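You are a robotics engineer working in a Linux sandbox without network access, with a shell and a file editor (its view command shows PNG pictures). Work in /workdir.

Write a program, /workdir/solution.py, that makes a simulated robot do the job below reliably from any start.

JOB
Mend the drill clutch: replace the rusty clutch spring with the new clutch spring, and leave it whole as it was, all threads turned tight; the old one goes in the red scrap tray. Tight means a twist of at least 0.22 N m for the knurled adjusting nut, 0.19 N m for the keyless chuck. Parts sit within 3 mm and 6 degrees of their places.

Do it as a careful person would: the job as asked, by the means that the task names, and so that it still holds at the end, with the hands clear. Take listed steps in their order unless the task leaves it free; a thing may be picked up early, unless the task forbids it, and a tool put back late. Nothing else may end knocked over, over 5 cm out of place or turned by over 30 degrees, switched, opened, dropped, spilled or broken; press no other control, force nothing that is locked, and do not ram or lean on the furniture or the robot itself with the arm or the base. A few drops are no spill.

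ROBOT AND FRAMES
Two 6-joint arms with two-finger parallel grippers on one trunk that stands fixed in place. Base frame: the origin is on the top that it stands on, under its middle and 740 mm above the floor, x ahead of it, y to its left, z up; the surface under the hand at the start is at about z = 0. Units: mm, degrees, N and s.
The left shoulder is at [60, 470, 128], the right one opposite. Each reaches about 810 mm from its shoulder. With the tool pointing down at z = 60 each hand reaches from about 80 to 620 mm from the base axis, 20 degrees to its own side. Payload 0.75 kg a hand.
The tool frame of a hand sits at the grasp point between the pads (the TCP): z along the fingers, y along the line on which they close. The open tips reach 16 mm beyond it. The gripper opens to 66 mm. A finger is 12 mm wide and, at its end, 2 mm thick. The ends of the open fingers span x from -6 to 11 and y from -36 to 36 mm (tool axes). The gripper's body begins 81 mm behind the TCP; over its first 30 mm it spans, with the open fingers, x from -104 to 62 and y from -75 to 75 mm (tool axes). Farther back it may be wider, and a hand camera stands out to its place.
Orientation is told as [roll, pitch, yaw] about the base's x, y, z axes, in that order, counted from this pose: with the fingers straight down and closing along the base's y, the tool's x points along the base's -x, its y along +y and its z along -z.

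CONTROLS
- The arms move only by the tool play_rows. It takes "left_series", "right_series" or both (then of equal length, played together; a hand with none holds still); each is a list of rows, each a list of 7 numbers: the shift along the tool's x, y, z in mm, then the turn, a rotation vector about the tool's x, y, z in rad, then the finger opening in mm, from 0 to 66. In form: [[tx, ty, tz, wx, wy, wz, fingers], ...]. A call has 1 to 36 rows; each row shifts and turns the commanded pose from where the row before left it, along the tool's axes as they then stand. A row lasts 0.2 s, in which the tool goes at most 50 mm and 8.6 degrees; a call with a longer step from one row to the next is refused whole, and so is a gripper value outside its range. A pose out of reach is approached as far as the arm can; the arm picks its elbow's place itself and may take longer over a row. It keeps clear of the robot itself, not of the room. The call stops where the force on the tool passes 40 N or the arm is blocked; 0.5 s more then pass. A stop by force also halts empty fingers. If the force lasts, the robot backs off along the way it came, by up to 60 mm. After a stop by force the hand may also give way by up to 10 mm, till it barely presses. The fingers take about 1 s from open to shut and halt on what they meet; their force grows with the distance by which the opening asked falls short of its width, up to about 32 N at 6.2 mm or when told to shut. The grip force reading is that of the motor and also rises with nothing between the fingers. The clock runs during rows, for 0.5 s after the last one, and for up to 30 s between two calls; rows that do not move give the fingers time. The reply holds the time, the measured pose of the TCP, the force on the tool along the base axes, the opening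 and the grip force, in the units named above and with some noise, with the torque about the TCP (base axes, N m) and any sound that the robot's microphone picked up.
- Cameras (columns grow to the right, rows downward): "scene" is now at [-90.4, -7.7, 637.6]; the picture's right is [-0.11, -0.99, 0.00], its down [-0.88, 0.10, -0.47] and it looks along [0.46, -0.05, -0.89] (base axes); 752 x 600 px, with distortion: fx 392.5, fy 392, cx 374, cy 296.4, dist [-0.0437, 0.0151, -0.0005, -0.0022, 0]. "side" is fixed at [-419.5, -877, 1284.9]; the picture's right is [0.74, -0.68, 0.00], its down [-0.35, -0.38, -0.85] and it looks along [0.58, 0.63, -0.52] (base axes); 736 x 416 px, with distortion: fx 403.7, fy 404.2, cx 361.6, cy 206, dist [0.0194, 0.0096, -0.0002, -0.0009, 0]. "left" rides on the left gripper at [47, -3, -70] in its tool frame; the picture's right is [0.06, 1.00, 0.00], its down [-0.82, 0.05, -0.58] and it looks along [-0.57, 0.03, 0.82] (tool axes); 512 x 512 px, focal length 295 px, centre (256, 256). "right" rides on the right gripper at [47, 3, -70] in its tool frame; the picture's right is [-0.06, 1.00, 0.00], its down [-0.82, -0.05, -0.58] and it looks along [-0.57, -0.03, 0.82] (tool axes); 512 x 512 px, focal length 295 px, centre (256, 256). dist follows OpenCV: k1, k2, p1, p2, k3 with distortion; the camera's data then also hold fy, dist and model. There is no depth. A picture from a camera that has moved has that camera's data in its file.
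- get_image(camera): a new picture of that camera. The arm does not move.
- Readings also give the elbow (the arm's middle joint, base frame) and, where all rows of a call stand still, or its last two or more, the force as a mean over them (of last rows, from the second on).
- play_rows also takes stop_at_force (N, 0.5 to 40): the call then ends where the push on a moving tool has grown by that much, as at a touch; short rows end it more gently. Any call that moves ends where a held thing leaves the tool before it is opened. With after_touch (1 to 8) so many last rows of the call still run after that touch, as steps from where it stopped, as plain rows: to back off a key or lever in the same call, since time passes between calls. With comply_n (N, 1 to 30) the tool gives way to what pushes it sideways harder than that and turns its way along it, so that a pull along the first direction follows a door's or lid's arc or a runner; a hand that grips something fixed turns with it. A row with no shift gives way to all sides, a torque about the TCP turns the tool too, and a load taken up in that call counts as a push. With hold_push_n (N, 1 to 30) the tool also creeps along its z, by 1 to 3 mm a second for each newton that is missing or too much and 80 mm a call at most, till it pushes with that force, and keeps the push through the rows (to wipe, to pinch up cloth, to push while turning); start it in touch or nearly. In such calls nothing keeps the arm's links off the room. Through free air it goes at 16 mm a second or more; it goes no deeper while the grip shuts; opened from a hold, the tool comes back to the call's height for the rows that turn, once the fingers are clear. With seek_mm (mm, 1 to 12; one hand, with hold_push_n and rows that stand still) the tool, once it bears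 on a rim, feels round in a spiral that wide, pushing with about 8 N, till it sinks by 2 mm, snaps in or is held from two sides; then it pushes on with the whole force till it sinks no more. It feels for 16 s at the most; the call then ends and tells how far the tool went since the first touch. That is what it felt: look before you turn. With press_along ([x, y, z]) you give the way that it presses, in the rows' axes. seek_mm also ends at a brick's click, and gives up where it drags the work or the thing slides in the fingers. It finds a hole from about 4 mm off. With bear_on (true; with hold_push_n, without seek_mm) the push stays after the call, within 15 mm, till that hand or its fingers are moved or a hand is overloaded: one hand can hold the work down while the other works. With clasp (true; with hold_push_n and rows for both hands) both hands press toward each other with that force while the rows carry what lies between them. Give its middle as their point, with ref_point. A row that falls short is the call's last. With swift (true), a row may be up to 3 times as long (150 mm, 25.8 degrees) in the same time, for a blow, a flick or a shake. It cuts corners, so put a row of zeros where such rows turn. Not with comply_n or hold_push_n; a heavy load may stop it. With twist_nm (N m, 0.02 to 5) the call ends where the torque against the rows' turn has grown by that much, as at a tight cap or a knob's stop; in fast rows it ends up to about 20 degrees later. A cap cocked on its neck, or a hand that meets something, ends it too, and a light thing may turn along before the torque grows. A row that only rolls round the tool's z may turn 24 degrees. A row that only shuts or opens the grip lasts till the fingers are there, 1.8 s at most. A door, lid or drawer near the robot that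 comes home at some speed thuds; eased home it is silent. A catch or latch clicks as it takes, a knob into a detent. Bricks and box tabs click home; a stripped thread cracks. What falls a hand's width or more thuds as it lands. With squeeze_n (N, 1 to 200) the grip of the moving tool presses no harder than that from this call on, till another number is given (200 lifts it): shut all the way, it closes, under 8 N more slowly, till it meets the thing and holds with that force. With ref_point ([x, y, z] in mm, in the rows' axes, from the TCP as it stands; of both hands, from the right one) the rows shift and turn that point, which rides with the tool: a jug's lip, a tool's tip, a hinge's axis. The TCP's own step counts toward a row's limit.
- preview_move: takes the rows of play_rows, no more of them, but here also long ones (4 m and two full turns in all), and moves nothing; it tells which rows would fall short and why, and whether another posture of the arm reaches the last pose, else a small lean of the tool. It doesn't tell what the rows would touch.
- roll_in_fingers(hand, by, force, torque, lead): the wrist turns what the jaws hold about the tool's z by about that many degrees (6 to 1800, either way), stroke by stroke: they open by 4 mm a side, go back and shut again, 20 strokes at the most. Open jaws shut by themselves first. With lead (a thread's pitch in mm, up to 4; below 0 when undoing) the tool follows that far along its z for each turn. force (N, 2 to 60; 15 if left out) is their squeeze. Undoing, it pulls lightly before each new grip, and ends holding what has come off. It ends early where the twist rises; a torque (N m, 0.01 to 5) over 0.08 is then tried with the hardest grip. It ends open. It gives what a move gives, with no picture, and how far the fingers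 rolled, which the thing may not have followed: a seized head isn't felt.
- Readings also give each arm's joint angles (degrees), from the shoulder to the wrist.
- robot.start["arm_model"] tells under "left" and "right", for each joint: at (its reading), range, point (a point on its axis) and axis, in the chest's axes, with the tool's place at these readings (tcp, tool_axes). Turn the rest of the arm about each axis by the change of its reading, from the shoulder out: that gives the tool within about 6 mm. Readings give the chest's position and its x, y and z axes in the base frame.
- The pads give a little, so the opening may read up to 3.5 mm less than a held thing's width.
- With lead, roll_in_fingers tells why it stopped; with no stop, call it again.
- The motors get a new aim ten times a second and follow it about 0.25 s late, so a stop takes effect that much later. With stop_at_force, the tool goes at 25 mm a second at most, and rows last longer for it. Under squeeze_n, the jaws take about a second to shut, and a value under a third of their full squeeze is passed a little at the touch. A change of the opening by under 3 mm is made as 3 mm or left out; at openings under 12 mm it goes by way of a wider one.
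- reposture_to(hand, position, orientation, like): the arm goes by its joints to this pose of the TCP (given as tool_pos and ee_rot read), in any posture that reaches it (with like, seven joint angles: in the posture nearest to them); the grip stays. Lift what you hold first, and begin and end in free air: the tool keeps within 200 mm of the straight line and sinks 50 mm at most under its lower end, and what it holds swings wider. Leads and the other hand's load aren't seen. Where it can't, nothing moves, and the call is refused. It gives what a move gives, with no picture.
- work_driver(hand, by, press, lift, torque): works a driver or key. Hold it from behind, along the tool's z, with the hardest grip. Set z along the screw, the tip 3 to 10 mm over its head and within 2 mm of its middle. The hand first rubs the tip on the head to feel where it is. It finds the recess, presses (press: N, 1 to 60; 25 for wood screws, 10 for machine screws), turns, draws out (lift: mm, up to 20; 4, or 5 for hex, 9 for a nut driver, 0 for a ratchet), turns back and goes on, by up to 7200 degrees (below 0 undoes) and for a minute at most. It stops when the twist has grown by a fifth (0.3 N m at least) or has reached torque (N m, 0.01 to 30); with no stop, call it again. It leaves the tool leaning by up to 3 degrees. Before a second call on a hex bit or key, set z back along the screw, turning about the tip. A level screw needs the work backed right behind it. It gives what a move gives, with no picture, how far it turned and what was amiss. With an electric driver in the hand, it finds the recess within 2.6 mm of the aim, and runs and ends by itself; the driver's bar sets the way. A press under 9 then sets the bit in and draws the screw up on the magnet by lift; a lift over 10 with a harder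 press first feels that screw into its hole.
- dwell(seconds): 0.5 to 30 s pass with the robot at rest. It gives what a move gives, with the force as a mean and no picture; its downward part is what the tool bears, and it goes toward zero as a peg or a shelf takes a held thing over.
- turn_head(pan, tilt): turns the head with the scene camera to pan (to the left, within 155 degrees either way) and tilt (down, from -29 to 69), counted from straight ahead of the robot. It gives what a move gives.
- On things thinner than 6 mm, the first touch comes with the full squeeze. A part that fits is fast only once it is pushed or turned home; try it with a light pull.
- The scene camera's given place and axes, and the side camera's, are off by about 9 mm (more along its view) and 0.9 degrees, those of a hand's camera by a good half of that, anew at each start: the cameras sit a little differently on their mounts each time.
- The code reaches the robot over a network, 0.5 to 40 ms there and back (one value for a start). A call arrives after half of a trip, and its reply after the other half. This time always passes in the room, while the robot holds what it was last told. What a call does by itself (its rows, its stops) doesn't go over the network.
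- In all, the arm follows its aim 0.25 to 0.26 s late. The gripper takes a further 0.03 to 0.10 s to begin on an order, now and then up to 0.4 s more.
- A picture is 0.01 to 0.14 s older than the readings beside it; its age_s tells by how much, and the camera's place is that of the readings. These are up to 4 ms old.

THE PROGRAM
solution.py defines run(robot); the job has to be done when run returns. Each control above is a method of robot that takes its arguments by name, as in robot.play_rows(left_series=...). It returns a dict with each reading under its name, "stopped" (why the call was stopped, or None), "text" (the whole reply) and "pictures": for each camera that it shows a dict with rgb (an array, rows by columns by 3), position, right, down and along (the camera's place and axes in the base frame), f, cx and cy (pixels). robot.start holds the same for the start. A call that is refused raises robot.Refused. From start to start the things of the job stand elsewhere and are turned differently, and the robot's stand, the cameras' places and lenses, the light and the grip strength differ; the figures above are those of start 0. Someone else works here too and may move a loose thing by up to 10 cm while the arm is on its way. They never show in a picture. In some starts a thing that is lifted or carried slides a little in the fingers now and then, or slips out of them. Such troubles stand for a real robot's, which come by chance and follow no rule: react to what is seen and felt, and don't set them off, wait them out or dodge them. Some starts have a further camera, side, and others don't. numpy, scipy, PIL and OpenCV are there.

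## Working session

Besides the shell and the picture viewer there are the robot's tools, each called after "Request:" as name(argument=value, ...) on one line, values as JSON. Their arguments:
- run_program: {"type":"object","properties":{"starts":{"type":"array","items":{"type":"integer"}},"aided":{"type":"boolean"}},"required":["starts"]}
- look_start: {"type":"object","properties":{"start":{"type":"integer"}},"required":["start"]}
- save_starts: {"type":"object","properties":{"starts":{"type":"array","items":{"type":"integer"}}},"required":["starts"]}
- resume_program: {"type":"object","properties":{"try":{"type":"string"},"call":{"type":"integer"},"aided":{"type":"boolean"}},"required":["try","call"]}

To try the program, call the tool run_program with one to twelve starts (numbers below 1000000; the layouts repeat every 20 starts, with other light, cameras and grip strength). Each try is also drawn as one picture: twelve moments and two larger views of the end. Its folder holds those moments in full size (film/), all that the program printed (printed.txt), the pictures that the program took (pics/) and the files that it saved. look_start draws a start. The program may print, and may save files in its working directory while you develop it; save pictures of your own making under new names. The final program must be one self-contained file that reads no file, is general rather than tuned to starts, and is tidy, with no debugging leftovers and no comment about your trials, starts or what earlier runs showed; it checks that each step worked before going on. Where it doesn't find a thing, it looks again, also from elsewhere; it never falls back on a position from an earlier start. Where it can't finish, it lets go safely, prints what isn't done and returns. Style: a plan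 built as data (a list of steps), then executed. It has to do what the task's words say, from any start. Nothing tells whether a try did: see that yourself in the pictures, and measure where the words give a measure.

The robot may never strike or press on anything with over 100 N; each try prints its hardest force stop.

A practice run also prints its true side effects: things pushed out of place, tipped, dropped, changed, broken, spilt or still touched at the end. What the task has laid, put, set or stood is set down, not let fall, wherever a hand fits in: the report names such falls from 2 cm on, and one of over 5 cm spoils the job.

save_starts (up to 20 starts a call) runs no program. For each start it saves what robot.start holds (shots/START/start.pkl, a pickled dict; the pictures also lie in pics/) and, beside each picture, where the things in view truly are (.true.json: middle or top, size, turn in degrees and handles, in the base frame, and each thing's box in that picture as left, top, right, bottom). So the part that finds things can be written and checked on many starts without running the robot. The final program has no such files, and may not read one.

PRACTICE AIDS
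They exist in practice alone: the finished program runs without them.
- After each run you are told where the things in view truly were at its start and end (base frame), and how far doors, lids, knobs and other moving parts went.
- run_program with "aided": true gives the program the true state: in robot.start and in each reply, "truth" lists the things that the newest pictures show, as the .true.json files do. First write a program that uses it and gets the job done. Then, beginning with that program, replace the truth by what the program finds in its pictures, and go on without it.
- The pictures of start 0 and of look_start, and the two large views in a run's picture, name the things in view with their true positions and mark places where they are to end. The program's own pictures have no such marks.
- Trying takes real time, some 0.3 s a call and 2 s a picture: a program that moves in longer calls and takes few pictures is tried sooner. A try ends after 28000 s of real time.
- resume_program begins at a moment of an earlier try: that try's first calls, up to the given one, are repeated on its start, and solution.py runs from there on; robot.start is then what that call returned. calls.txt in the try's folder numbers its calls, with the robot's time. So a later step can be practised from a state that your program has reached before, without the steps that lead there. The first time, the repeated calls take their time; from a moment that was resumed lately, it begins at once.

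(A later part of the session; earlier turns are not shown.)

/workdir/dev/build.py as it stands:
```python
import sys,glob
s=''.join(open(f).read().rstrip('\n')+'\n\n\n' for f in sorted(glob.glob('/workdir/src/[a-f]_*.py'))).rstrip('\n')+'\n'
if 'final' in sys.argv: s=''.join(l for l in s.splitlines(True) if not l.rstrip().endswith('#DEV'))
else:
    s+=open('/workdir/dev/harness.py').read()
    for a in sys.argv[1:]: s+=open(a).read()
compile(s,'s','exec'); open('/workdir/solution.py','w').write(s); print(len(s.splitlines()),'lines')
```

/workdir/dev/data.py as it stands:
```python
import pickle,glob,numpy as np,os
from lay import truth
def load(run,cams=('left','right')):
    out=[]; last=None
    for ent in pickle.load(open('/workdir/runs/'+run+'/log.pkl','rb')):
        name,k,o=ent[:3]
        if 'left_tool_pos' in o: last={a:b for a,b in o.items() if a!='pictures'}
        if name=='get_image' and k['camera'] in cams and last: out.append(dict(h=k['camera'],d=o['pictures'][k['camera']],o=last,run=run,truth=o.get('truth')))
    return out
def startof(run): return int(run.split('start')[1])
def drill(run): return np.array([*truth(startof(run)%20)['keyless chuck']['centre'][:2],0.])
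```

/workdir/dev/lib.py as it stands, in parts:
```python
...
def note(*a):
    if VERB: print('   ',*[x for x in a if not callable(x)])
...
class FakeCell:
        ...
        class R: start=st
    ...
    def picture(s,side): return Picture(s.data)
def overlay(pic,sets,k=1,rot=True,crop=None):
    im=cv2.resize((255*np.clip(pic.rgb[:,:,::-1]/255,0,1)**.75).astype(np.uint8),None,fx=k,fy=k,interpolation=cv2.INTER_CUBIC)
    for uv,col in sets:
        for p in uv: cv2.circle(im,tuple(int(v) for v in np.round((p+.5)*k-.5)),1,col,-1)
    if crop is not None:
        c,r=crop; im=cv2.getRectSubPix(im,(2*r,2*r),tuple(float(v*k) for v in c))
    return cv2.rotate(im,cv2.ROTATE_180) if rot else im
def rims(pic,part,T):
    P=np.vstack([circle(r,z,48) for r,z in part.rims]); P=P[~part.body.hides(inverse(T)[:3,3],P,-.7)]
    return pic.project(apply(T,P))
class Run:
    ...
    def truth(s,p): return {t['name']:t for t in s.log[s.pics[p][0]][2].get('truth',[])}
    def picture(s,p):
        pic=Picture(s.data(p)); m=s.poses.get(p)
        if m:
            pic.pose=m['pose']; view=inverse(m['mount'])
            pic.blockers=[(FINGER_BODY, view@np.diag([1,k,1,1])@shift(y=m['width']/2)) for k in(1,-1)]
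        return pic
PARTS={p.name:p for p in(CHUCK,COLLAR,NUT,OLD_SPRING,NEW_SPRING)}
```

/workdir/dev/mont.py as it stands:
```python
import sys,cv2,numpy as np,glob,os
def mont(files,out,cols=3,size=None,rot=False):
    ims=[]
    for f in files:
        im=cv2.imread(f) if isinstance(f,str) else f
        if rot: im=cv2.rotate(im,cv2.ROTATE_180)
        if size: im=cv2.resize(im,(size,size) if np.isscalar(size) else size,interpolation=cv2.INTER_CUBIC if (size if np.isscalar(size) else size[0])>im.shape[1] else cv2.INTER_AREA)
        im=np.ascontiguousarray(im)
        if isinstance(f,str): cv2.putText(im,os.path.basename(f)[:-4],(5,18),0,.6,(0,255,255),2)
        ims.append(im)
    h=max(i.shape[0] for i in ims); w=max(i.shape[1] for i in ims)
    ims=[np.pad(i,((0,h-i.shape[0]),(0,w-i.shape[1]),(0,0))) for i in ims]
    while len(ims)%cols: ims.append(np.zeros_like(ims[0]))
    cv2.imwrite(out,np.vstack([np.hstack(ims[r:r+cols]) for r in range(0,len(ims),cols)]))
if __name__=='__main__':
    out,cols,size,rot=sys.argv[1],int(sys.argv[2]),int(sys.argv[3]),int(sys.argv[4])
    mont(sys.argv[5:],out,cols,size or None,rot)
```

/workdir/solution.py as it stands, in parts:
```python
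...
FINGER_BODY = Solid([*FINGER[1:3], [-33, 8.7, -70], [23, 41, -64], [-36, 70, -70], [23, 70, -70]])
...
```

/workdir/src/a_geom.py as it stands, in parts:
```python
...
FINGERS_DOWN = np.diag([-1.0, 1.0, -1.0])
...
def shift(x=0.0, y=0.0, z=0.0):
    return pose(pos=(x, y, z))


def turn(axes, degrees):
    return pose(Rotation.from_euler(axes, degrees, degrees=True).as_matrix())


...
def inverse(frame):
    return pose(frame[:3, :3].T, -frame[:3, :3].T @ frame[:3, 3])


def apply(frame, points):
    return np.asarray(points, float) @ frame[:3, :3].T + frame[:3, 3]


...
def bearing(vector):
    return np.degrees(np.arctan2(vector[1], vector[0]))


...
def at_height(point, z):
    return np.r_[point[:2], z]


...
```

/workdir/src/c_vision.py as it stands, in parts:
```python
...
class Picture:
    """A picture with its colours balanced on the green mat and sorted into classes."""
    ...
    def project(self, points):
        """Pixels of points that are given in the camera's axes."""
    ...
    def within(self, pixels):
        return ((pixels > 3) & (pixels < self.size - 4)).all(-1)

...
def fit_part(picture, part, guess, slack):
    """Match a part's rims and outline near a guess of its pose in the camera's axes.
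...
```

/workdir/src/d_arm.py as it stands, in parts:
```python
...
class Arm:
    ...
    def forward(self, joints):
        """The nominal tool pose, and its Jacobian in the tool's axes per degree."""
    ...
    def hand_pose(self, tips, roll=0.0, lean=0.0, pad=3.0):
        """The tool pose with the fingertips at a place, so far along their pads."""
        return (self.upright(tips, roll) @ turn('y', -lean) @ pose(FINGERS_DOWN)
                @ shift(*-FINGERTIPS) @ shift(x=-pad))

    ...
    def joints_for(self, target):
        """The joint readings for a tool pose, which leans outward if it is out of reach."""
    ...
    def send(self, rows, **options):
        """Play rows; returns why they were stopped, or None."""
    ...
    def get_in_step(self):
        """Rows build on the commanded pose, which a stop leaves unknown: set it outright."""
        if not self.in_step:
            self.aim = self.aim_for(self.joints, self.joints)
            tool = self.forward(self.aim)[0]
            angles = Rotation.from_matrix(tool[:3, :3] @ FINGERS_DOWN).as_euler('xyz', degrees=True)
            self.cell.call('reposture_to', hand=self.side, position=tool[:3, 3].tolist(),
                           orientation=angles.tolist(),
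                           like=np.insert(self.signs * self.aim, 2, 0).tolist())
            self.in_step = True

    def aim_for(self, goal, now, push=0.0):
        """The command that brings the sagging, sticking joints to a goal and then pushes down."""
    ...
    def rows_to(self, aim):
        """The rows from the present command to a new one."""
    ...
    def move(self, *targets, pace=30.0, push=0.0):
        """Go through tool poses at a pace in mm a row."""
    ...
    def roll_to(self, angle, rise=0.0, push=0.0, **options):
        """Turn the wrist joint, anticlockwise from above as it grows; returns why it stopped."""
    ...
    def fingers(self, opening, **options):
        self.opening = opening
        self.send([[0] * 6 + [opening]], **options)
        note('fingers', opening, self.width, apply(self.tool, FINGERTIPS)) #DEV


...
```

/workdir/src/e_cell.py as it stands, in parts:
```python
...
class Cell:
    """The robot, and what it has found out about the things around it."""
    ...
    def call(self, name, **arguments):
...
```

View /workdir/pics/a.png

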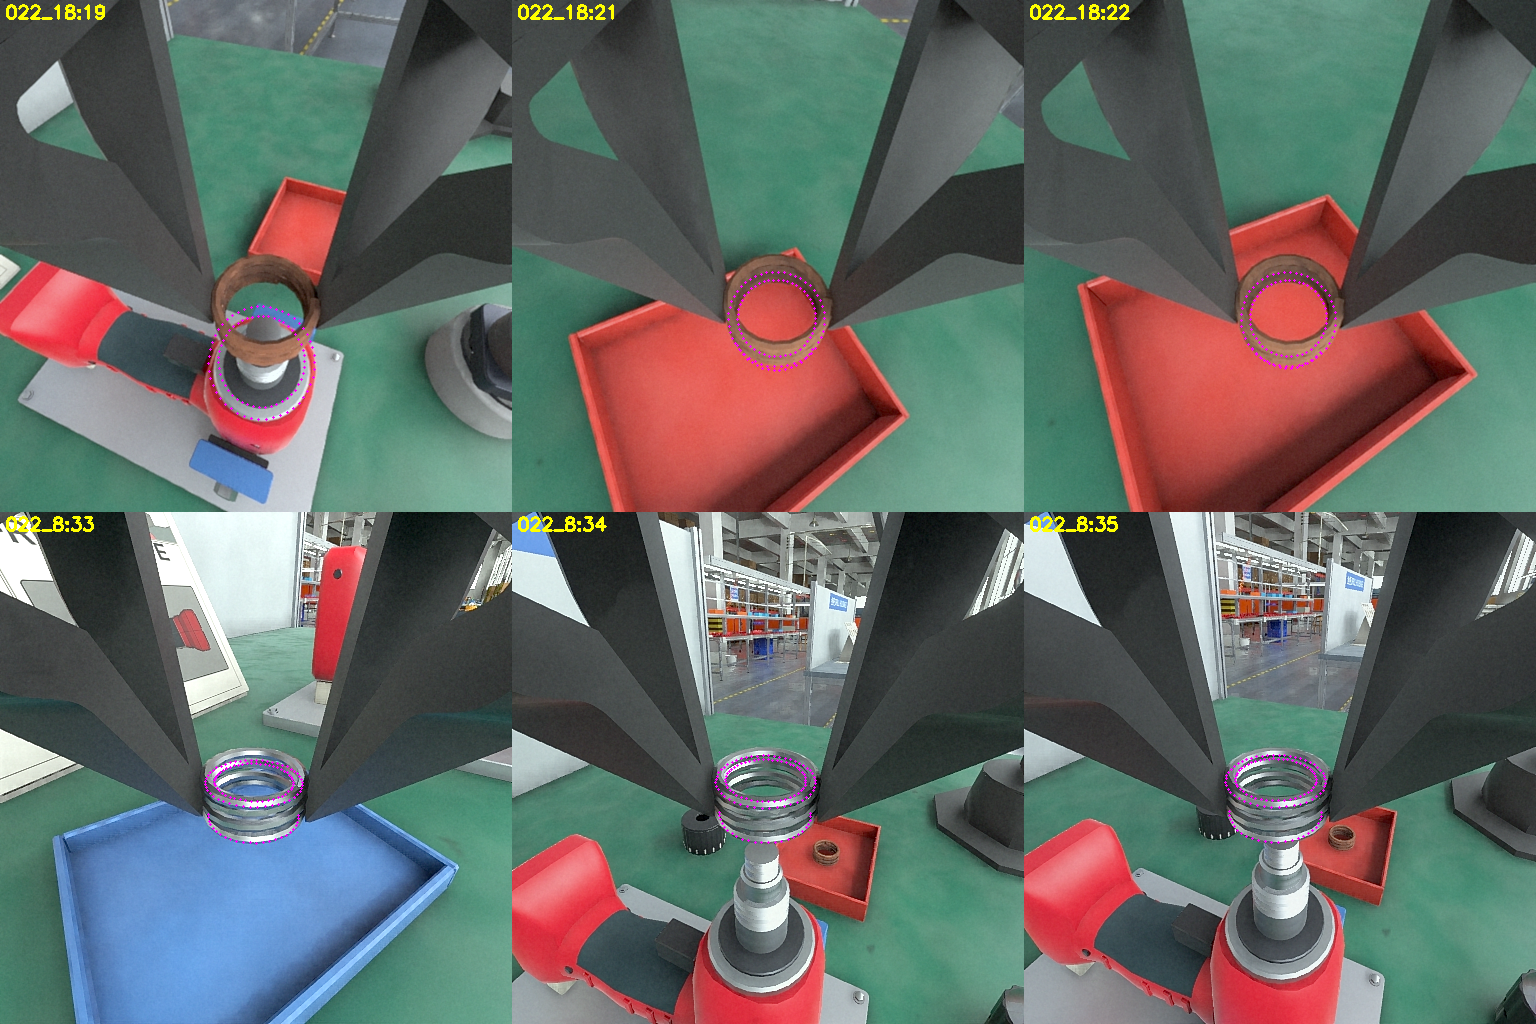

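```bash
cd /workdir; cat > dev/x1.py <<'EOF'

def _run(robot):
    cell=Cell(robot); arm=cell.arms[1]; cell.places={}
    np.set_printoptions(precision=2,suppress=True,linewidth=220,formatter={'float':lambda x:'%6.2f'%x})
    def rep(aim):
        tool=arm.forward(aim)[0]; angles=Rotation.from_matrix(tool[:3,:3]@FINGERS_DOWN).as_euler('xyz',degrees=True)
        r=cell.call('reposture_to',hand=arm.side,position=tool[:3,3].tolist(),orientation=angles.tolist(),like=np.insert(arm.signs*aim,2,0).tolist()); arm.aim=aim
    last=[arm.joints,0]
    def say(w):
        T=arm.forward(arm.joints)[0]; F=turn('z',-bearing(T[:3,3]-arm.shoulder))[:3,:3]
        note('X',w.ljust(8),'dt %.1f'%(_ST['clock']-last[1]),'moved',np.clip(arm.joints-last[0],-9,9),'aim-q',arm.aim-arm.joints,'miss',F@(T-arm.forward(arm.goal)[0])[:3,3]); last[:]=arm.joints,_ST['clock']
    for radius in 520,390:
        at=lambda z,r=0,roll=0: arm.hand_pose(at_height(arm.shoulder,z)+[radius+r,0,0],roll)
        arm.move(at(300)); arm.move(at(190,0,-150)); say('there')
        for k in range(6): arm.roll_to(160*(-1)**k); say('roll')
        for k in range(6):
            arm.roll_to(160*(-1)**k); say('roll'); rep(arm.aim); say(' rep')
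        for k in range(4):
            arm.goal=np.r_[arm.goal[:5],160*(-1)**k]; rep(np.r_[arm.aim[:5],160*(-1)**k]); say('rep roll')
        arm.move(at(200)); say('there')
        for way in 'rows','rep':
            for z,r in (196,0),(192,0),(188,0),(184,0),(188,0),(192,0),(192,-2),(192,0),(192,2),(188,0),(196,0),(200,0):
                arm.goal=arm.joints_for(at(z,r)); aim=arm.aim_for(arm.goal,arm.joints)
                if way=='rep': rep(aim)
                else: arm.send(arm.rows_to(aim))
                say('%s %d'%(way,z))
            arm.fingers(66); say('wait')
EOF
python3 dev/build.py dev/x1.py
```

```text
1540 lines
```

Request:
run_program(starts=[1], aided=true)

```text
start 1: the program ran to its end; ended at 206 s after 103 calls; force stops 0; side effects: none; picture: runs/023_start1/film.png
truly, at the start (base frame, mm): clutch spring middle [220.0, 87.0, 12.0], turned -72.0 degrees; clutch collar middle [280.0, -100.0, 154.0], turned -90.0 degrees; keyless chuck middle [280.0, -100.0, 206.0], turned -90.0 degrees; red scrap tray top [290.0, -300.0, 4.0], turned -90.0 degrees; scrap tray middle [290.0, -300.0, 13.0], turned -90.0 degrees
truly, at the end (base frame, mm): clutch spring middle [220.0, 87.0, 12.0], turned -72.0 degrees; clutch collar middle [280.0, -100.0, 154.0], turned -90.0 degrees; keyless chuck middle [280.0, -100.0, 206.0], turned -90.0 degrees; red scrap tray top [290.0, -300.0, 4.0], turned -90.0 degrees; scrap tray middle [290.0, -300.0, 13.0], turned -90.0 degrees
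clock 206.0 calls 103 pics 0 cpu 1
```

```bash
cd /workdir; grep " X " runs/023_start1/notes.txt | cut -c19- | sed -E 's/ +/ /g'
```

```text
 there dt 9.0 moved [ -9.00 9.00 -9.00 -0.03 -9.00 -9.00] aim-q [ 0.17 -0.92 0.19 -0.02 -0.22 -0.22] miss [ -0.21 -0.19 -5.00]
 roll dt 3.8 moved [ 0.01 -0.22 -0.03 0.07 -0.33 9.00] aim-q [ 0.02 -1.67 -0.25 -0.10 -0.15 0.48] miss [ 0.71 0.13 -2.90]
 roll dt 3.9 moved [ 0.00 -0.09 -0.03 -0.01 -0.22 -9.00] aim-q [ 0.02 -1.57 -0.22 -0.09 0.07 -0.32] miss [ 1.40 0.10 -1.90]
 roll dt 3.9 moved [ 0.01 -0.04 0.34 -0.06 -0.15 9.00] aim-q [ 0.01 -1.53 -0.57 -0.03 0.22 0.28] miss [ 1.11 0.03 -3.30]
 roll dt 3.9 moved [ -0.02 -0.05 -0.31 0.02 0.30 -9.00] aim-q [ 0.03 -1.49 -0.26 -0.05 -0.07 -0.13] miss [ 0.70 -0.10 -1.30]
 roll dt 4.1 moved [ -0.04 -0.04 0.27 0.01 -0.07 9.00] aim-q [ 0.07 -1.45 -0.53 -0.07 0.00 0.43] miss [ 0.31 -0.37 -2.30]
 roll dt 4.0 moved [ 0.04 -0.13 0.05 -0.11 -0.11 -9.00] aim-q [ 0.03 -1.32 -0.58 0.04 0.11 -0.35] miss [ 0.40 -0.40 -1.40]
 roll dt 3.9 moved [ 0.00 -0.02 -0.49 0.00 0.42 9.00] aim-q [ 0.03 -1.30 -0.09 0.04 -0.31 0.55] miss [ 0.01 -0.37 1.30]
 rep dt 0.7 moved [ -0.01 0.01 -0.04 0.00 0.03 0.41] aim-q [ 0.04 -1.31 -0.05 0.04 -0.34 0.14] miss [ 0.01 -0.47 1.40]
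 roll dt 3.9 moved [ 0.00 -0.05 0.07 0.10 -0.21 -9.00] aim-q [ 0.04 -1.25 -0.12 -0.06 -0.13 -0.23] miss [ 0.50 -0.10 1.50]
 rep dt 0.7 moved [ 0.01 0.01 -0.04 -0.00 0.03 -0.11] aim-q [ 0.02 -1.26 -0.09 -0.06 -0.15 -0.12] miss [ 0.50 -0.00 1.60]
 roll dt 4.0 moved [ -0.00 -0.10 0.67 -0.10 -0.38 9.00] aim-q [ 0.03 -1.16 -0.75 0.04 0.23 0.35] miss [ 0.21 -0.37 -0.90]
 rep dt 0.7 moved [ -0.00 0.01 -0.04 0.00 0.03 0.20] aim-q [ 0.03 -1.17 -0.72 0.04 0.20 0.15] miss [ 0.21 -0.37 -0.80]
 roll dt 3.9 moved [ 0.01 0.01 0.04 0.03 -0.05 -9.00] aim-q [ 0.02 -1.18 -0.76 0.01 0.25 -0.44] miss [ 0.30 -0.20 -1.10]
 rep dt 0.7 moved [ 0.00 -0.00 0.00 -0.00 -0.00 -0.10] aim-q [ 0.02 -1.18 -0.76 0.01 0.25 -0.34] miss [ 0.30 -0.20 -1.10]
 roll dt 3.9 moved [ -0.01 -0.07 -0.10 -0.10 -0.02 9.00] aim-q [ 0.03 -1.11 -0.67 0.11 0.28 0.33] miss [ 0.51 -0.67 -0.00]
 rep dt 0.8 moved [ 0.01 -0.04 0.07 0.00 -0.03 0.19] aim-q [ 0.02 -1.08 -0.73 0.11 0.31 0.14] miss [ 0.41 -0.57 -0.00]
 roll dt 3.9 moved [ -0.03 -0.02 -0.59 0.11 0.48 -9.00] aim-q [ 0.06 -1.05 -0.14 -0.00 -0.18 -0.17] miss [ 0.00 -0.50 3.20]
 rep dt 0.7 moved [ 0.08 0.05 0.35 -0.10 -0.43 -0.26] aim-q [ -0.02 -1.10 -0.49 0.10 0.25 0.09] miss [ 0.80 -0.10 1.00]
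 rep roll dt 4.8 moved [ -0.06 -0.06 -0.01 0.25 0.35 9.00] aim-q [ 0.03 -1.04 -0.48 -0.15 -0.10 0.09] miss [ -0.49 0.22 1.60]
 rep roll dt 4.8 moved [ 0.04 0.05 -0.13 -0.22 0.02 -9.00] aim-q [ -0.00 -1.09 -0.35 0.07 -0.12 -0.13] miss [ -0.20 -0.20 1.80]
 rep roll dt 4.8 moved [ -0.02 -0.03 0.15 0.03 0.01 9.00] aim-q [ 0.02 -1.07 -0.50 0.04 -0.13 0.06] miss [ -0.59 -0.28 1.30]
 rep roll dt 4.7 moved [ 0.01 0.02 -0.23 0.03 0.21 -9.00] aim-q [ 0.01 -1.08 -0.27 0.01 -0.34 -0.03] miss [ -0.80 -0.11 2.30]
 there dt 5.0 moved [ 0.21 3.12 -6.92 -0.12 3.88 9.00] aim-q [ 0.16 0.55 -2.67 0.07 1.17 -0.00] miss [ -1.11 -0.09 -1.20]
 rows 196 dt 0.7 moved [ 0.01 0.06 1.20 0.11 -0.95 -0.24] aim-q [ -0.14 -0.17 -0.92 0.20 0.27 -0.17] miss [ -0.01 0.31 -3.70]
 rows 192 dt 0.7 moved [ 0.01 -0.60 0.79 -0.00 -0.49 -0.01] aim-q [ -0.17 -2.08 0.12 -0.00 -0.50 0.11] miss [ -0.71 0.41 1.80]
 rows 188 dt 0.7 moved [ -0.02 -0.42 1.55 0.00 -1.13 0.02] aim-q [ -0.19 -2.15 0.25 0.00 -0.56 0.11] miss [ -0.51 0.21 1.80]
 rows 184 dt 0.7 moved [ -0.01 -0.41 1.55 0.00 -1.14 0.01] aim-q [ -0.10 -2.17 0.26 0.00 -0.55 0.06] miss [ -0.41 0.11 1.70]
 rows 188 dt 0.8 moved [ 0.00 0.15 -0.71 -0.00 0.56 -0.00] aim-q [ -0.06 0.05 -1.53 -0.00 0.52 0.04] miss [ -0.61 0.11 -0.10]
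 rows 192 dt 0.7 moved [ 0.02 0.50 -1.68 -0.00 1.18 -0.02] aim-q [ -0.08 0.04 -1.53 -0.00 0.53 0.06] miss [ -0.51 0.31 -0.20]
 rows 192 dt 0.7 moved [ 0.00 -0.70 0.93 -0.00 -0.43 -0.00] aim-q [ -0.16 -2.07 0.06 0.00 -0.24 0.10] miss [ 0.09 0.31 1.50]
 rows 192 dt 0.7 moved [ -0.00 0.47 -0.63 0.00 0.36 0.10] aim-q [ -0.16 0.27 -1.83 0.00 0.60 0.00] miss [ -1.21 0.31 0.40]
 rows 192 dt 0.8 moved [ -0.04 0.80 -1.22 -0.00 0.43 0.04] aim-q [ -0.12 0.40 -2.30 -0.00 0.94 -0.24] miss [ -1.11 -0.09 -0.70]
 rows 188 dt 0.7 moved [ 0.03 -0.90 2.13 0.00 -1.13 -0.23] aim-q [ 0.01 -2.06 -0.12 0.00 -0.39 -0.08] miss [ -0.81 0.21 0.80]
 rows 196 dt 0.7 moved [ -0.03 0.85 -2.85 -0.00 1.80 0.03] aim-q [ -0.08 0.09 -1.71 -0.00 0.76 0.29] miss [ -0.11 -0.09 -0.60]
 rows 200 dt 0.7 moved [ -0.00 0.69 -2.10 0.00 1.31 0.50] aim-q [ 0.05 0.07 -1.63 -0.00 0.81 -0.23] miss [ 0.29 -0.09 -0.40]
 wait dt 0.7 moved [ 0.00 0.07 -0.15 -0.00 0.08 -0.00] aim-q [ 0.05 -0.00 -1.48 -0.00 0.73 -0.23] miss [ 0.39 -0.09 -0.30]
 rep 196 dt 0.8 moved [ 0.03 -0.46 1.51 -0.00 -0.95 -0.53] aim-q [ 0.02 -2.15 -0.04 -0.00 -0.18 -0.08] miss [ 0.19 0.21 0.40]
 rep 192 dt 0.8 moved [ -0.02 -0.47 1.43 0.00 -0.96 0.02] aim-q [ -0.09 -2.25 0.36 0.00 -0.48 0.30] miss [ 0.09 0.01 1.50]
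 rep 188 dt 0.7 moved [ -0.00 -0.72 2.27 0.00 -1.46 0.00] aim-q [ -0.01 -2.02 -0.24 0.00 -0.21 0.30] miss [ -0.51 0.01 0.60]
 rep 184 dt 0.8 moved [ -0.02 -0.18 1.00 -0.00 -0.92 0.02] aim-q [ 0.02 -2.26 0.32 0.00 -0.43 0.28] miss [ 0.29 -0.19 1.20]
 rep 188 dt 0.8 moved [ 0.03 0.16 -0.66 0.00 0.50 0.37] aim-q [ 0.07 -0.05 -1.51 -0.00 0.70 -0.13] miss [ 0.19 0.11 -0.90]
 rep 192 dt 0.7 moved [ 0.00 0.61 -1.79 -0.00 1.28 -0.30] aim-q [ -0.06 -0.17 -1.40 -0.00 0.61 -0.19] miss [ 0.29 0.11 -1.40]
 rep 192 dt 0.8 moved [ -0.02 -0.53 0.49 -0.00 0.04 0.02] aim-q [ -0.04 -2.44 0.63 0.00 -0.64 0.01] miss [ 0.39 -0.09 1.00]
 rep 192 dt 0.8 moved [ 0.01 0.38 -0.30 0.00 0.01 -0.01] aim-q [ 0.04 -0.02 -1.59 -0.00 0.53 -0.02] miss [ -0.51 0.01 -1.00]
 rep 192 dt 0.7 moved [ 0.01 0.68 -1.18 -0.00 0.30 -0.01] aim-q [ -0.02 0.23 -2.11 -0.00 1.02 0.01] miss [ -0.21 0.11 -1.30]
 rep 188 dt 0.8 moved [ -0.03 -0.60 1.43 0.00 -0.73 0.03] aim-q [ -0.03 -2.53 0.78 0.00 -0.71 0.00] miss [ 0.59 -0.19 1.00]
 rep 196 dt 0.8 moved [ -0.00 0.63 -2.43 -0.00 1.79 -0.00] aim-q [ 0.10 -0.17 -1.24 -0.00 0.45 -0.06] miss [ 0.09 -0.19 -0.60]
 rep 200 dt 0.8 moved [ 0.02 0.44 -1.55 -0.00 1.11 -0.02] aim-q [ 0.08 0.05 -1.70 -0.00 0.69 -0.04] miss [ -0.21 0.01 -0.90]
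 wait dt 0.7 moved [ 0.00 0.02 -0.05 -0.00 0.03 -0.00] aim-q [ 0.08 0.03 -1.65 -0.00 0.66 -0.04] miss [ -0.21 0.01 -0.80]
 there dt 7.4 moved [ -0.38 -9.00 9.00 0.04 -9.00 -9.00] aim-q [ -0.04 -1.28 -0.09 0.00 -0.19 -0.05] miss [ -0.60 -0.99 1.50]
 roll dt 3.8 moved [ 0.06 0.03 -0.12 -0.05 0.31 9.00] aim-q [ 0.10 -0.60 -0.44 0.04 -0.25 0.23] miss [ -1.19 -0.78 1.90]
 roll dt 3.9 moved [ 0.02 -0.00 -0.02 0.03 0.02 -9.00] aim-q [ 0.07 -0.60 -0.42 0.01 -0.27 -0.15] miss [ -1.20 -0.51 2.00]
 roll dt 3.9 moved [ -0.01 0.03 -0.04 -0.07 -0.08 9.00] aim-q [ 0.08 -0.63 -0.38 0.07 -0.18 0.15] miss [ -0.69 -0.78 2.00]
 roll dt 4.0 moved [ -0.06 0.03 -0.04 0.14 -0.09 -9.00] aim-q [ 0.14 -0.66 -0.34 -0.06 -0.10 -0.22] miss [ -0.19 -0.71 2.00]
 roll dt 3.9 moved [ 0.09 -0.07 0.07 -0.10 0.19 9.00] aim-q [ 0.05 -0.60 -0.41 0.04 -0.29 0.17] miss [ -1.19 -0.48 2.10]
 roll dt 3.9 moved [ -0.01 0.01 -0.02 0.07 -0.09 -9.00] aim-q [ 0.06 -0.61 -0.39 -0.03 -0.19 -0.24] miss [ -0.80 -0.31 2.10]
 roll dt 3.9 moved [ 0.02 0.01 -0.11 -0.14 0.01 9.00] aim-q [ 0.04 -0.62 -0.28 0.11 -0.20 0.38] miss [ -0.39 -0.68 2.60]
 rep dt 0.7 moved [ -0.03 -0.02 0.03 0.10 -0.04 0.44] aim-q [ 0.08 -0.60 -0.31 0.01 -0.16 -0.06] miss [ -0.39 -0.58 2.60]
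 roll dt 4.1 moved [ 0.04 0.04 -0.03 -0.02 -0.01 -9.00] aim-q [ 0.04 -0.64 -0.28 0.03 -0.15 -0.22] miss [ -0.20 -0.41 2.50]
 rep dt 0.7 moved [ -0.02 -0.04 0.07 0.03 -0.13 -0.18] aim-q [ 0.06 -0.59 -0.35 -0.00 -0.02 -0.04] miss [ -0.10 -0.40 2.40]
 roll dt 3.9 moved [ 0.01 0.01 -0.01 -0.02 0.10 9.00] aim-q [ 0.05 -0.60 -0.35 0.02 -0.12 0.37] miss [ -0.39 -0.38 2.40]
 rep dt 0.7 moved [ -0.00 0.00 -0.00 0.00 0.00 0.20] aim-q [ 0.05 -0.60 -0.35 0.01 -0.12 0.17] miss [ -0.39 -0.38 2.40]
 roll dt 3.9 moved [ 0.01 -0.00 0.04 0.11 -0.10 -9.00] aim-q [ 0.04 -0.60 -0.38 -0.10 -0.02 -0.52] miss [ -0.20 0.10 2.20]
 rep dt 0.8 moved [ 0.00 0.00 0.02 -0.00 -0.02 -0.10] aim-q [ 0.04 -0.60 -0.40 -0.10 -0.00 -0.42] miss [ -0.20 0.10 2.10]
 roll dt 4.1 moved [ -0.01 0.02 -0.01 -0.11 0.05 9.00] aim-q [ 0.05 -0.62 -0.39 0.01 -0.05 0.07] miss [ -0.29 -0.38 2.00]
 rep dt 0.7 moved [ -0.00 -0.02 0.02 0.00 -0.01 0.10] aim-q [ 0.05 -0.60 -0.42 0.01 -0.05 -0.03] miss [ -0.39 -0.38 2.00]
 roll dt 4.0 moved [ 0.00 0.05 -0.05 0.13 0.16 -9.00] aim-q [ 0.05 -0.65 -0.37 -0.12 -0.20 -0.23] miss [ -0.70 0.09 1.90]
 rep dt 0.7 moved [ -0.02 -0.06 0.08 0.03 -0.11 0.02] aim-q [ 0.07 -0.59 -0.45 -0.16 -0.09 -0.25] miss [ -0.70 0.09 1.90]
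 rep roll dt 4.8 moved [ 0.04 0.04 -0.07 -0.14 0.05 9.00] aim-q [ 0.02 -0.63 -0.39 -0.02 -0.15 0.20] miss [ -0.59 -0.08 2.00]
 rep roll dt 4.8 moved [ -0.02 0.01 0.00 -0.05 -0.11 -9.00] aim-q [ 0.04 -0.64 -0.39 0.03 -0.04 -0.02] miss [ -0.20 -0.41 1.90]
 rep roll dt 4.8 moved [ 0.01 0.02 -0.03 0.02 0.01 9.00] aim-q [ 0.03 -0.66 -0.36 0.01 -0.04 0.19] miss [ -0.09 -0.28 1.90]
 rep roll dt 4.8 moved [ 0.04 -0.02 0.07 -0.11 -0.08 -9.00] aim-q [ -0.01 -0.64 -0.43 0.13 0.04 -0.07] miss [ -0.10 -0.40 1.70]
 there dt 4.9 moved [ 0.23 1.25 -3.02 0.30 2.21 9.00] aim-q [ 0.17 -0.13 -1.16 0.00 0.38 0.11] miss [ -0.40 0.81 -1.00]
 rows 196 dt 0.7 moved [ -0.02 -0.01 0.47 -0.20 -0.46 -0.19] aim-q [ -0.07 -0.66 0.05 -0.20 -0.41 -0.07] miss [ -0.51 0.01 0.60]
 rows 192 dt 0.8 moved [ -0.01 0.03 0.77 0.10 -0.79 0.51] aim-q [ -0.00 -0.40 0.02 -0.10 -0.38 -0.21] miss [ -0.51 0.31 0.40]
 rows 188 dt 0.7 moved [ 0.01 0.03 0.44 -0.10 -0.37 -0.31] aim-q [ 0.02 -0.33 0.30 -0.20 -0.76 -0.30] miss [ -0.81 0.01 1.90]
 rows 184 dt 0.7 moved [ -0.01 0.25 0.53 0.00 -0.88 0.01] aim-q [ 0.01 -0.41 0.47 0.00 -0.63 -0.31] miss [ 0.59 -0.09 1.40]
 rows 188 dt 0.7 moved [ -0.00 -0.17 -0.48 0.00 0.65 -0.20] aim-q [ 0.06 -1.63 -0.70 0.00 -0.03 -0.11] miss [ -0.11 -0.09 1.10]
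 rows 192 dt 0.7 moved [ 0.01 0.02 -0.52 -0.00 0.50 0.29] aim-q [ 0.05 -1.47 -0.90 -0.00 0.22 -0.02] miss [ 0.09 0.01 -0.30]
 rows 192 dt 0.8 moved [ -0.05 -0.49 0.40 0.10 -0.10 -0.14] aim-q [ 0.04 -1.56 0.15 -0.10 -0.20 -0.25] miss [ 0.29 0.01 1.00]
 rows 192 dt 0.7 moved [ 0.01 0.51 -0.53 -0.10 0.02 -0.11] aim-q [ 0.23 -0.24 -0.76 -0.20 0.08 -0.05] miss [ 0.89 -0.29 0.30]
 rows 192 dt 0.7 moved [ 0.01 0.20 -0.18 -0.00 -0.01 -0.01] aim-q [ 0.19 -0.05 -1.09 0.00 0.30 0.19] miss [ -0.11 -0.19 -0.10]
 rows 188 dt 0.7 moved [ -0.00 -0.23 0.77 -0.00 -0.33 0.20] aim-q [ 0.13 -1.62 0.31 0.00 -0.61 0.02] miss [ -0.11 -0.19 1.50]
 rows 196 dt 0.7 moved [ 0.03 -0.16 -1.07 -0.00 1.23 -0.03] aim-q [ 0.10 -1.47 -1.01 0.00 0.17 -0.30] miss [ -0.71 0.01 0.20]
 rows 200 dt 0.8 moved [ -0.00 -0.05 -0.79 0.00 0.84 -0.40] aim-q [ -0.01 -0.35 -0.97 -0.00 0.09 0.11] miss [ -0.91 0.01 0.70]
 wait dt 0.7 moved [ -0.00 0.02 -0.04 -0.00 0.03 -0.00] aim-q [ -0.01 -0.37 -0.92 -0.00 0.07 0.11] miss [ -0.81 0.01 0.80]
 rep 196 dt 0.7 moved [ -0.02 0.15 0.86 0.10 -1.10 0.62] aim-q [ 0.01 -0.18 -0.09 -0.10 -0.09 -0.12] miss [ 0.19 0.21 -0.70]
 rep 192 dt 0.8 moved [ 0.05 -0.03 0.45 -0.30 -0.43 -0.46] aim-q [ 0.04 -0.98 0.18 0.00 -0.42 -0.06] miss [ -0.01 -0.49 1.10]
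 rep 188 dt 0.7 moved [ 0.01 -0.01 0.79 0.10 -0.79 -0.01] aim-q [ -0.15 -0.49 0.11 0.30 -0.39 0.34] miss [ -0.21 -0.09 1.00]
 rep 184 dt 0.7 moved [ -0.01 -0.04 0.97 -0.00 -1.13 0.01] aim-q [ -0.17 -0.04 -0.16 0.30 -0.01 0.33] miss [ -0.01 -0.19 0.20]
 rep 188 dt 0.8 moved [ -0.02 0.14 -0.77 0.10 1.04 0.03] aim-q [ -0.09 -0.23 -1.03 0.20 0.21 0.30] miss [ -0.51 0.01 -0.70]
 rep 192 dt 0.7 moved [ 0.03 0.03 -0.84 -0.00 0.91 0.47] aim-q [ -0.04 -1.55 -0.91 0.00 0.05 -0.17] miss [ -0.51 0.21 -0.50]
 rep 192 dt 0.8 moved [ -0.03 -0.85 0.74 0.00 -0.50 -0.17] aim-q [ -0.12 -1.23 -0.20 0.00 -0.07 -0.40] miss [ -0.71 0.01 1.40]
 rep 192 dt 0.7 moved [ -0.06 0.84 -0.75 -0.00 0.41 -0.24] aim-q [ 0.05 -0.23 -0.90 -0.00 0.10 -0.16] miss [ -0.21 -0.39 -0.40]
 rep 192 dt 0.8 moved [ 0.04 0.50 -0.64 -0.00 0.04 0.06] aim-q [ 0.20 -0.34 -0.78 -0.00 -0.06 0.07] miss [ 0.69 -0.09 -0.50]
 rep 188 dt 0.7 moved [ 0.05 -0.46 1.18 -0.10 -0.72 -0.06] aim-q [ 0.01 -1.69 0.21 0.10 -0.44 0.02] miss [ 0.19 -0.09 0.50]
 rep 196 dt 0.8 moved [ 0.00 -0.31 -1.36 -0.00 1.56 0.00] aim-q [ -0.18 -1.44 -0.82 0.30 0.01 0.13] miss [ -0.71 -0.09 1.70]
 rep 200 dt 0.8 moved [ -0.01 0.28 -0.65 0.20 0.67 0.12] aim-q [ -0.17 -0.28 -0.92 0.10 0.10 0.00] miss [ -0.31 0.51 -0.80]
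 wait dt 0.7 moved [ -0.00 0.02 -0.04 -0.00 0.03 -0.00] aim-q [ -0.17 -0.30 -0.87 0.10 0.07 0.00] miss [ -0.21 0.51 -0.70]
```

```bash
cd /workdir/dev; cat > an19.py <<'EOF'
from lib import *
NAMES={'chuck':'keyless chuck','collar':'clutch collar','adjusting nut':'knurled adjusting nut','rusty spring':'rusty clutch spring','new spring':'clutch spring'}
out=[]
for run in sorted(glob.glob('/workdir/runs/02[12]_*')):
    name=run.split('/')[-1]
    try: R=Run(name)
    except Exception as e: continue
    for p,m in R.poses.items():
        if p<5 or m['drill'] is None or (name=='022_start18' and p>38): continue
        tr=R.truth(p); on={}
        for n,t in NAMES.items():
            if t in tr and n in m['places'] and m['places'][n][2,3]>100 and tr[t]['tilt']==0: on[n]=tr[t]['foot_top_z']
        if not on or m['part']: continue
        top=max(on,key=lambda n:on[n][1]); pic=R.picture(p); T=inverse(pic.pose)@m['drill']@shift(z=on[top][0])
        eye=inverse(T)[:3,3]
        if np.linalg.norm(eye)<190 and pic.within(pic.project(T[:3,3])):
            out.append((top,name,p,R.pics[p][1],m,T)); 
pickle.dump(out,open('onspindle.pkl','wb'))
for n in NAMES:
    print(n,[(o[1][9:],o[2],int(np.hypot(*inverse(o[5])[:2,3])),int(inverse(o[5])[2,3])) for o in out if o[0]==n])
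EOF
python3 an19.py
```

```text
chuck [('0', 5, 47, 157), ('0', 6, 45, 96), ('0', 63, 42, 95), ('0', 64, 45, 98), ('0', 65, 47, 95), ('1', 5, 51, 161), ('1', 6, 51, 97), ('1', 58, 47, 99), ('1', 59, 50, 99), ('1', 60, 51, 97), ('13', 5, 61, 155), ('13', 6, 49, 98), ('18', 5, 43, 162), ('18', 6, 40, 96), ('6', 5, 58, 157), ('6', 6, 43, 101), ('6', 64, 45, 99), ('6', 65, 43, 104), ('6', 66, 44, 97), ('8', 5, 48, 163), ('8', 6, 48, 102), ('8', 63, 44, 102), ('8', 64, 48, 101), ('8', 65, 50, 99)]
collar [('0', 9, 42, 142), ('0', 10, 41, 87), ('0', 54, 42, 86), ('0', 55, 43, 87), ('1', 9, 47, 146), ('1', 10, 49, 86), ('1', 49, 48, 88), ('1', 50, 48, 89), ('13', 9, 46, 146), ('13', 10, 48, 89), ('18', 9, 38, 146), ('18', 10, 40, 90), ('6', 14, 48, 149), ('6', 15, 47, 91), ('6', 54, 48, 90), ('6', 55, 44, 148), ('6', 56, 42, 95), ('8', 9, 45, 150), ('8', 10, 45, 91), ('8', 54, 47, 91), ('8', 55, 46, 91)]
adjusting nut [('0', 13, 47, 121), ('0', 14, 44, 85), ('0', 44, 37, 84), ('0', 45, 44, 87), ('0', 46, 47, 83), ('1', 13, 49, 122), ('1', 14, 50, 84), ('1', 39, 46, 87), ('1', 40, 50, 87), ('1', 41, 52, 86), ('13', 13, 50, 126), ('13', 14, 50, 89), ('18', 13, 39, 123), ('18', 14, 39, 86), ('6', 18, 45, 129), ('6', 19, 44, 91), ('6', 44, 42, 88), ('6', 45, 43, 91), ('6', 46, 44, 88), ('8', 13, 51, 124), ('8', 14, 48, 87), ('8', 44, 46, 86), ('8', 45, 48, 88), ('8', 46, 49, 89)]
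rusty spring [('0', 17, 42, 136), ('0', 18, 42, 84), ('1', 17, 49, 139), ('1', 18, 47, 85), ('18', 17, 39, 142), ('18', 18, 38, 87), ('6', 22, 49, 145), ('6', 23, 46, 90), ('8', 17, 45, 144), ('8', 18, 46, 85)]
new spring [('0', 36, 35, 85), ('1', 31, 42, 89), ('18', 31, 29, 90), ('6', 36, 47, 89), ('8', 36, 75, 57)]
```

```bash
cd /workdir/dev; cat > an20.py <<'EOF'
from lib import *
out=pickle.load(open('onspindle.pkl','rb'))
def mk(o):
    n,name,p,d,m,T=o; d=dict(d,rgb=cv2.imdecode(d['rgb'],1)); pic=Picture(d); pic.pose=m['pose']; view=inverse(m['mount'])
    pic.blockers=[(FINGER_BODY, view@np.diag([1,k,1,1])@shift(y=m['width']/2)) for k in(1,-1)]
    return pic,T
if __name__=='__main__':
  ims=[]
  for n,part in PARTS.items():
    O=[o for o in out if o[0]==n]; O=[O[0],O[1 if n!='new spring' else -1]]
    for o in O:
        pic,T=mk(o); c=pic.project(apply(T,[0,0,part.height/2])); dist=np.linalg.norm(apply(T,[0,0,part.height*.8])); k=200/(295*max(part.radius*1.25,part.height*.55)/dist)
        ims.append(overlay(pic,[(rims(pic,part,T),(255,0,255))],k=k,crop=(c,200)))
  mont(ims,'/workdir/pics/a.png',4)
EOF
python3 an20.py
```

```text
(no output)
```

View /workdir/pics/a.png

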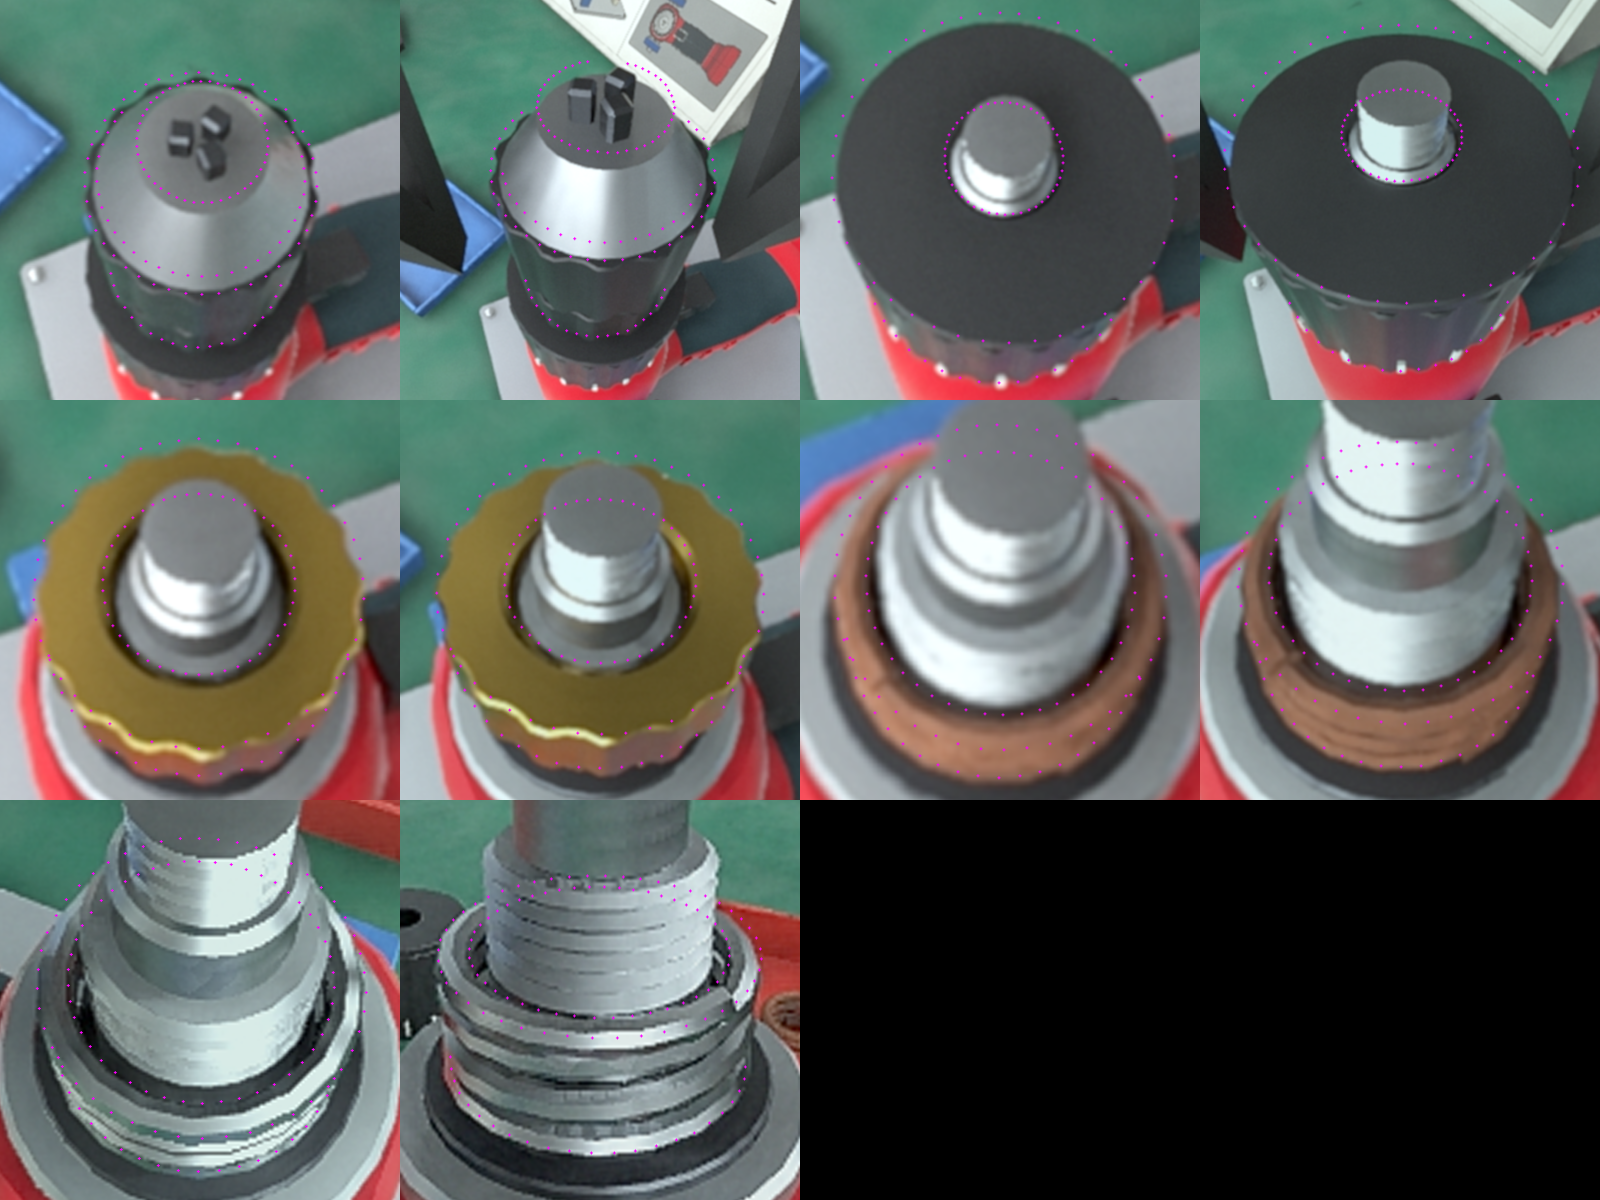

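```bash
cd /workdir/dev; cat > an21.py <<'EOF'
from an20 import *
for n,part in PARTS.items():
    for lo,hi in (0,110),(110,200):
        r=[]
        for o in out:
            if o[0]!=n: continue
            pic,T=mk(o); eye=inverse(T)[:3,3]
            if not lo<eye[2]<hi: continue
            F=T@turn('z',bearing(-eye))
            q,f=fit_part(pic,part,F,(3,3,6,0)); r.append([q,*(inverse(F)@f)[:3,3]])
        if r: r=np.array(r); print(n,lo,len(r),r.mean(0),r.std(0), r[:,3].round(1))
EOF
python3 an21.py; cd ..; for s in 0 1 6 8; do echo $s; grep -B2 -E "fingers (5[0-9]|6[0-9])" runs/022_start$s/notes.txt | grep -v TRUTH | grep -A1 move | grep -E "move" | awk '{print}' | sed -E 's/ +/ /g; s/\[ /[/g' | awk -F'[][]' '{split($2,a," "); printf "%s ", a[3]}'; echo; done
```

```text
chuck 0 18 [ 0.47 -1.47  0.05 -0.58] [0.01 0.21 0.19 0.66] [-1.8 -1.2 -1.8 -1.6  0.  -0.1 -0.4 -0.7  0.7 -0.8  0.3 -0.5 -0.1 -0.5 -0.4 -0.4 -0.8 -0.4]
chuck 110 6 [ 0.53 -1.72 -0.    1.48] [0.03 0.17 0.19 0.76] [0.6 2.7 0.8 1.2 1.3 2.2]
collar 0 14 [ 0.54  0.24  0.09 -1.12] [0.03 0.21 0.31 0.6 ] [-1.8 -2.1 -2.  -0.4 -0.5 -0.7  0.  -1.4 -1.5 -1.5 -1.2 -0.9 -0.8 -0.9]
collar 110 7 [ 0.59  0.51 -0.14 -1.5 ] [0.02 0.24 0.29 0.93] [-3.  -0.3 -0.4 -1.7 -2.5 -1.  -1.6]
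adjusting nut 0 18 [ 0.61  0.01  0.02 -1.77] [0.03 0.28 0.15 0.75] [-2.5 -3.3 -2.9 -2.7 -0.6 -1.4 -1.7 -0.8 -0.4 -2.1 -1.8 -1.8 -1.7 -2.3 -1.6 -1.8 -1.2 -1.5]
adjusting nut 110 6 [ 0.62  0.19 -0.01 -1.77] [0.01 0.23 0.17 0.71] [-2.9 -1.2 -0.9 -2.2 -1.2 -2.2]
rusty spring 0 5 [ 0.46 -0.07  0.11 -0.76] [0.02 0.11 0.2  0.48] [-0.2 -0.1 -1.3 -1.  -1.2]
rusty spring 110 5 [ 0.56 -0.35  0.48  1.83] [0.01 1.06 0.34 1.13] [2.6 1.1 1.  3.6 0.7]
new spring 0 5 [ 0.51 -0.69 -0.35 -0.11] [0.03 1.7  0.45 1.36] [ 0.7 -0.7  1.9 -2.2 -0.3]
0
187.3 187. -1.4 -2.1 158.1 -3.9 138.7 309.8 164.7 170.1 133. 138.3 177.8 194.3 193.8 
1
0. -0. 158.1 156.1 2.3 167.4 170.4 134.2 141.2 179.7 194. 
6
-1.7 310.7 159.2 -1.9 306.9 2.7 310.8 164.9 173.8 172.9 307.7 133.6 309.4 141.5 179.9 191.9 195. 
8
188.4 186.8 -0.3 -1.8 160. 158.9 -1.8 1.8 311. 166.1 138.6 179.2 
```

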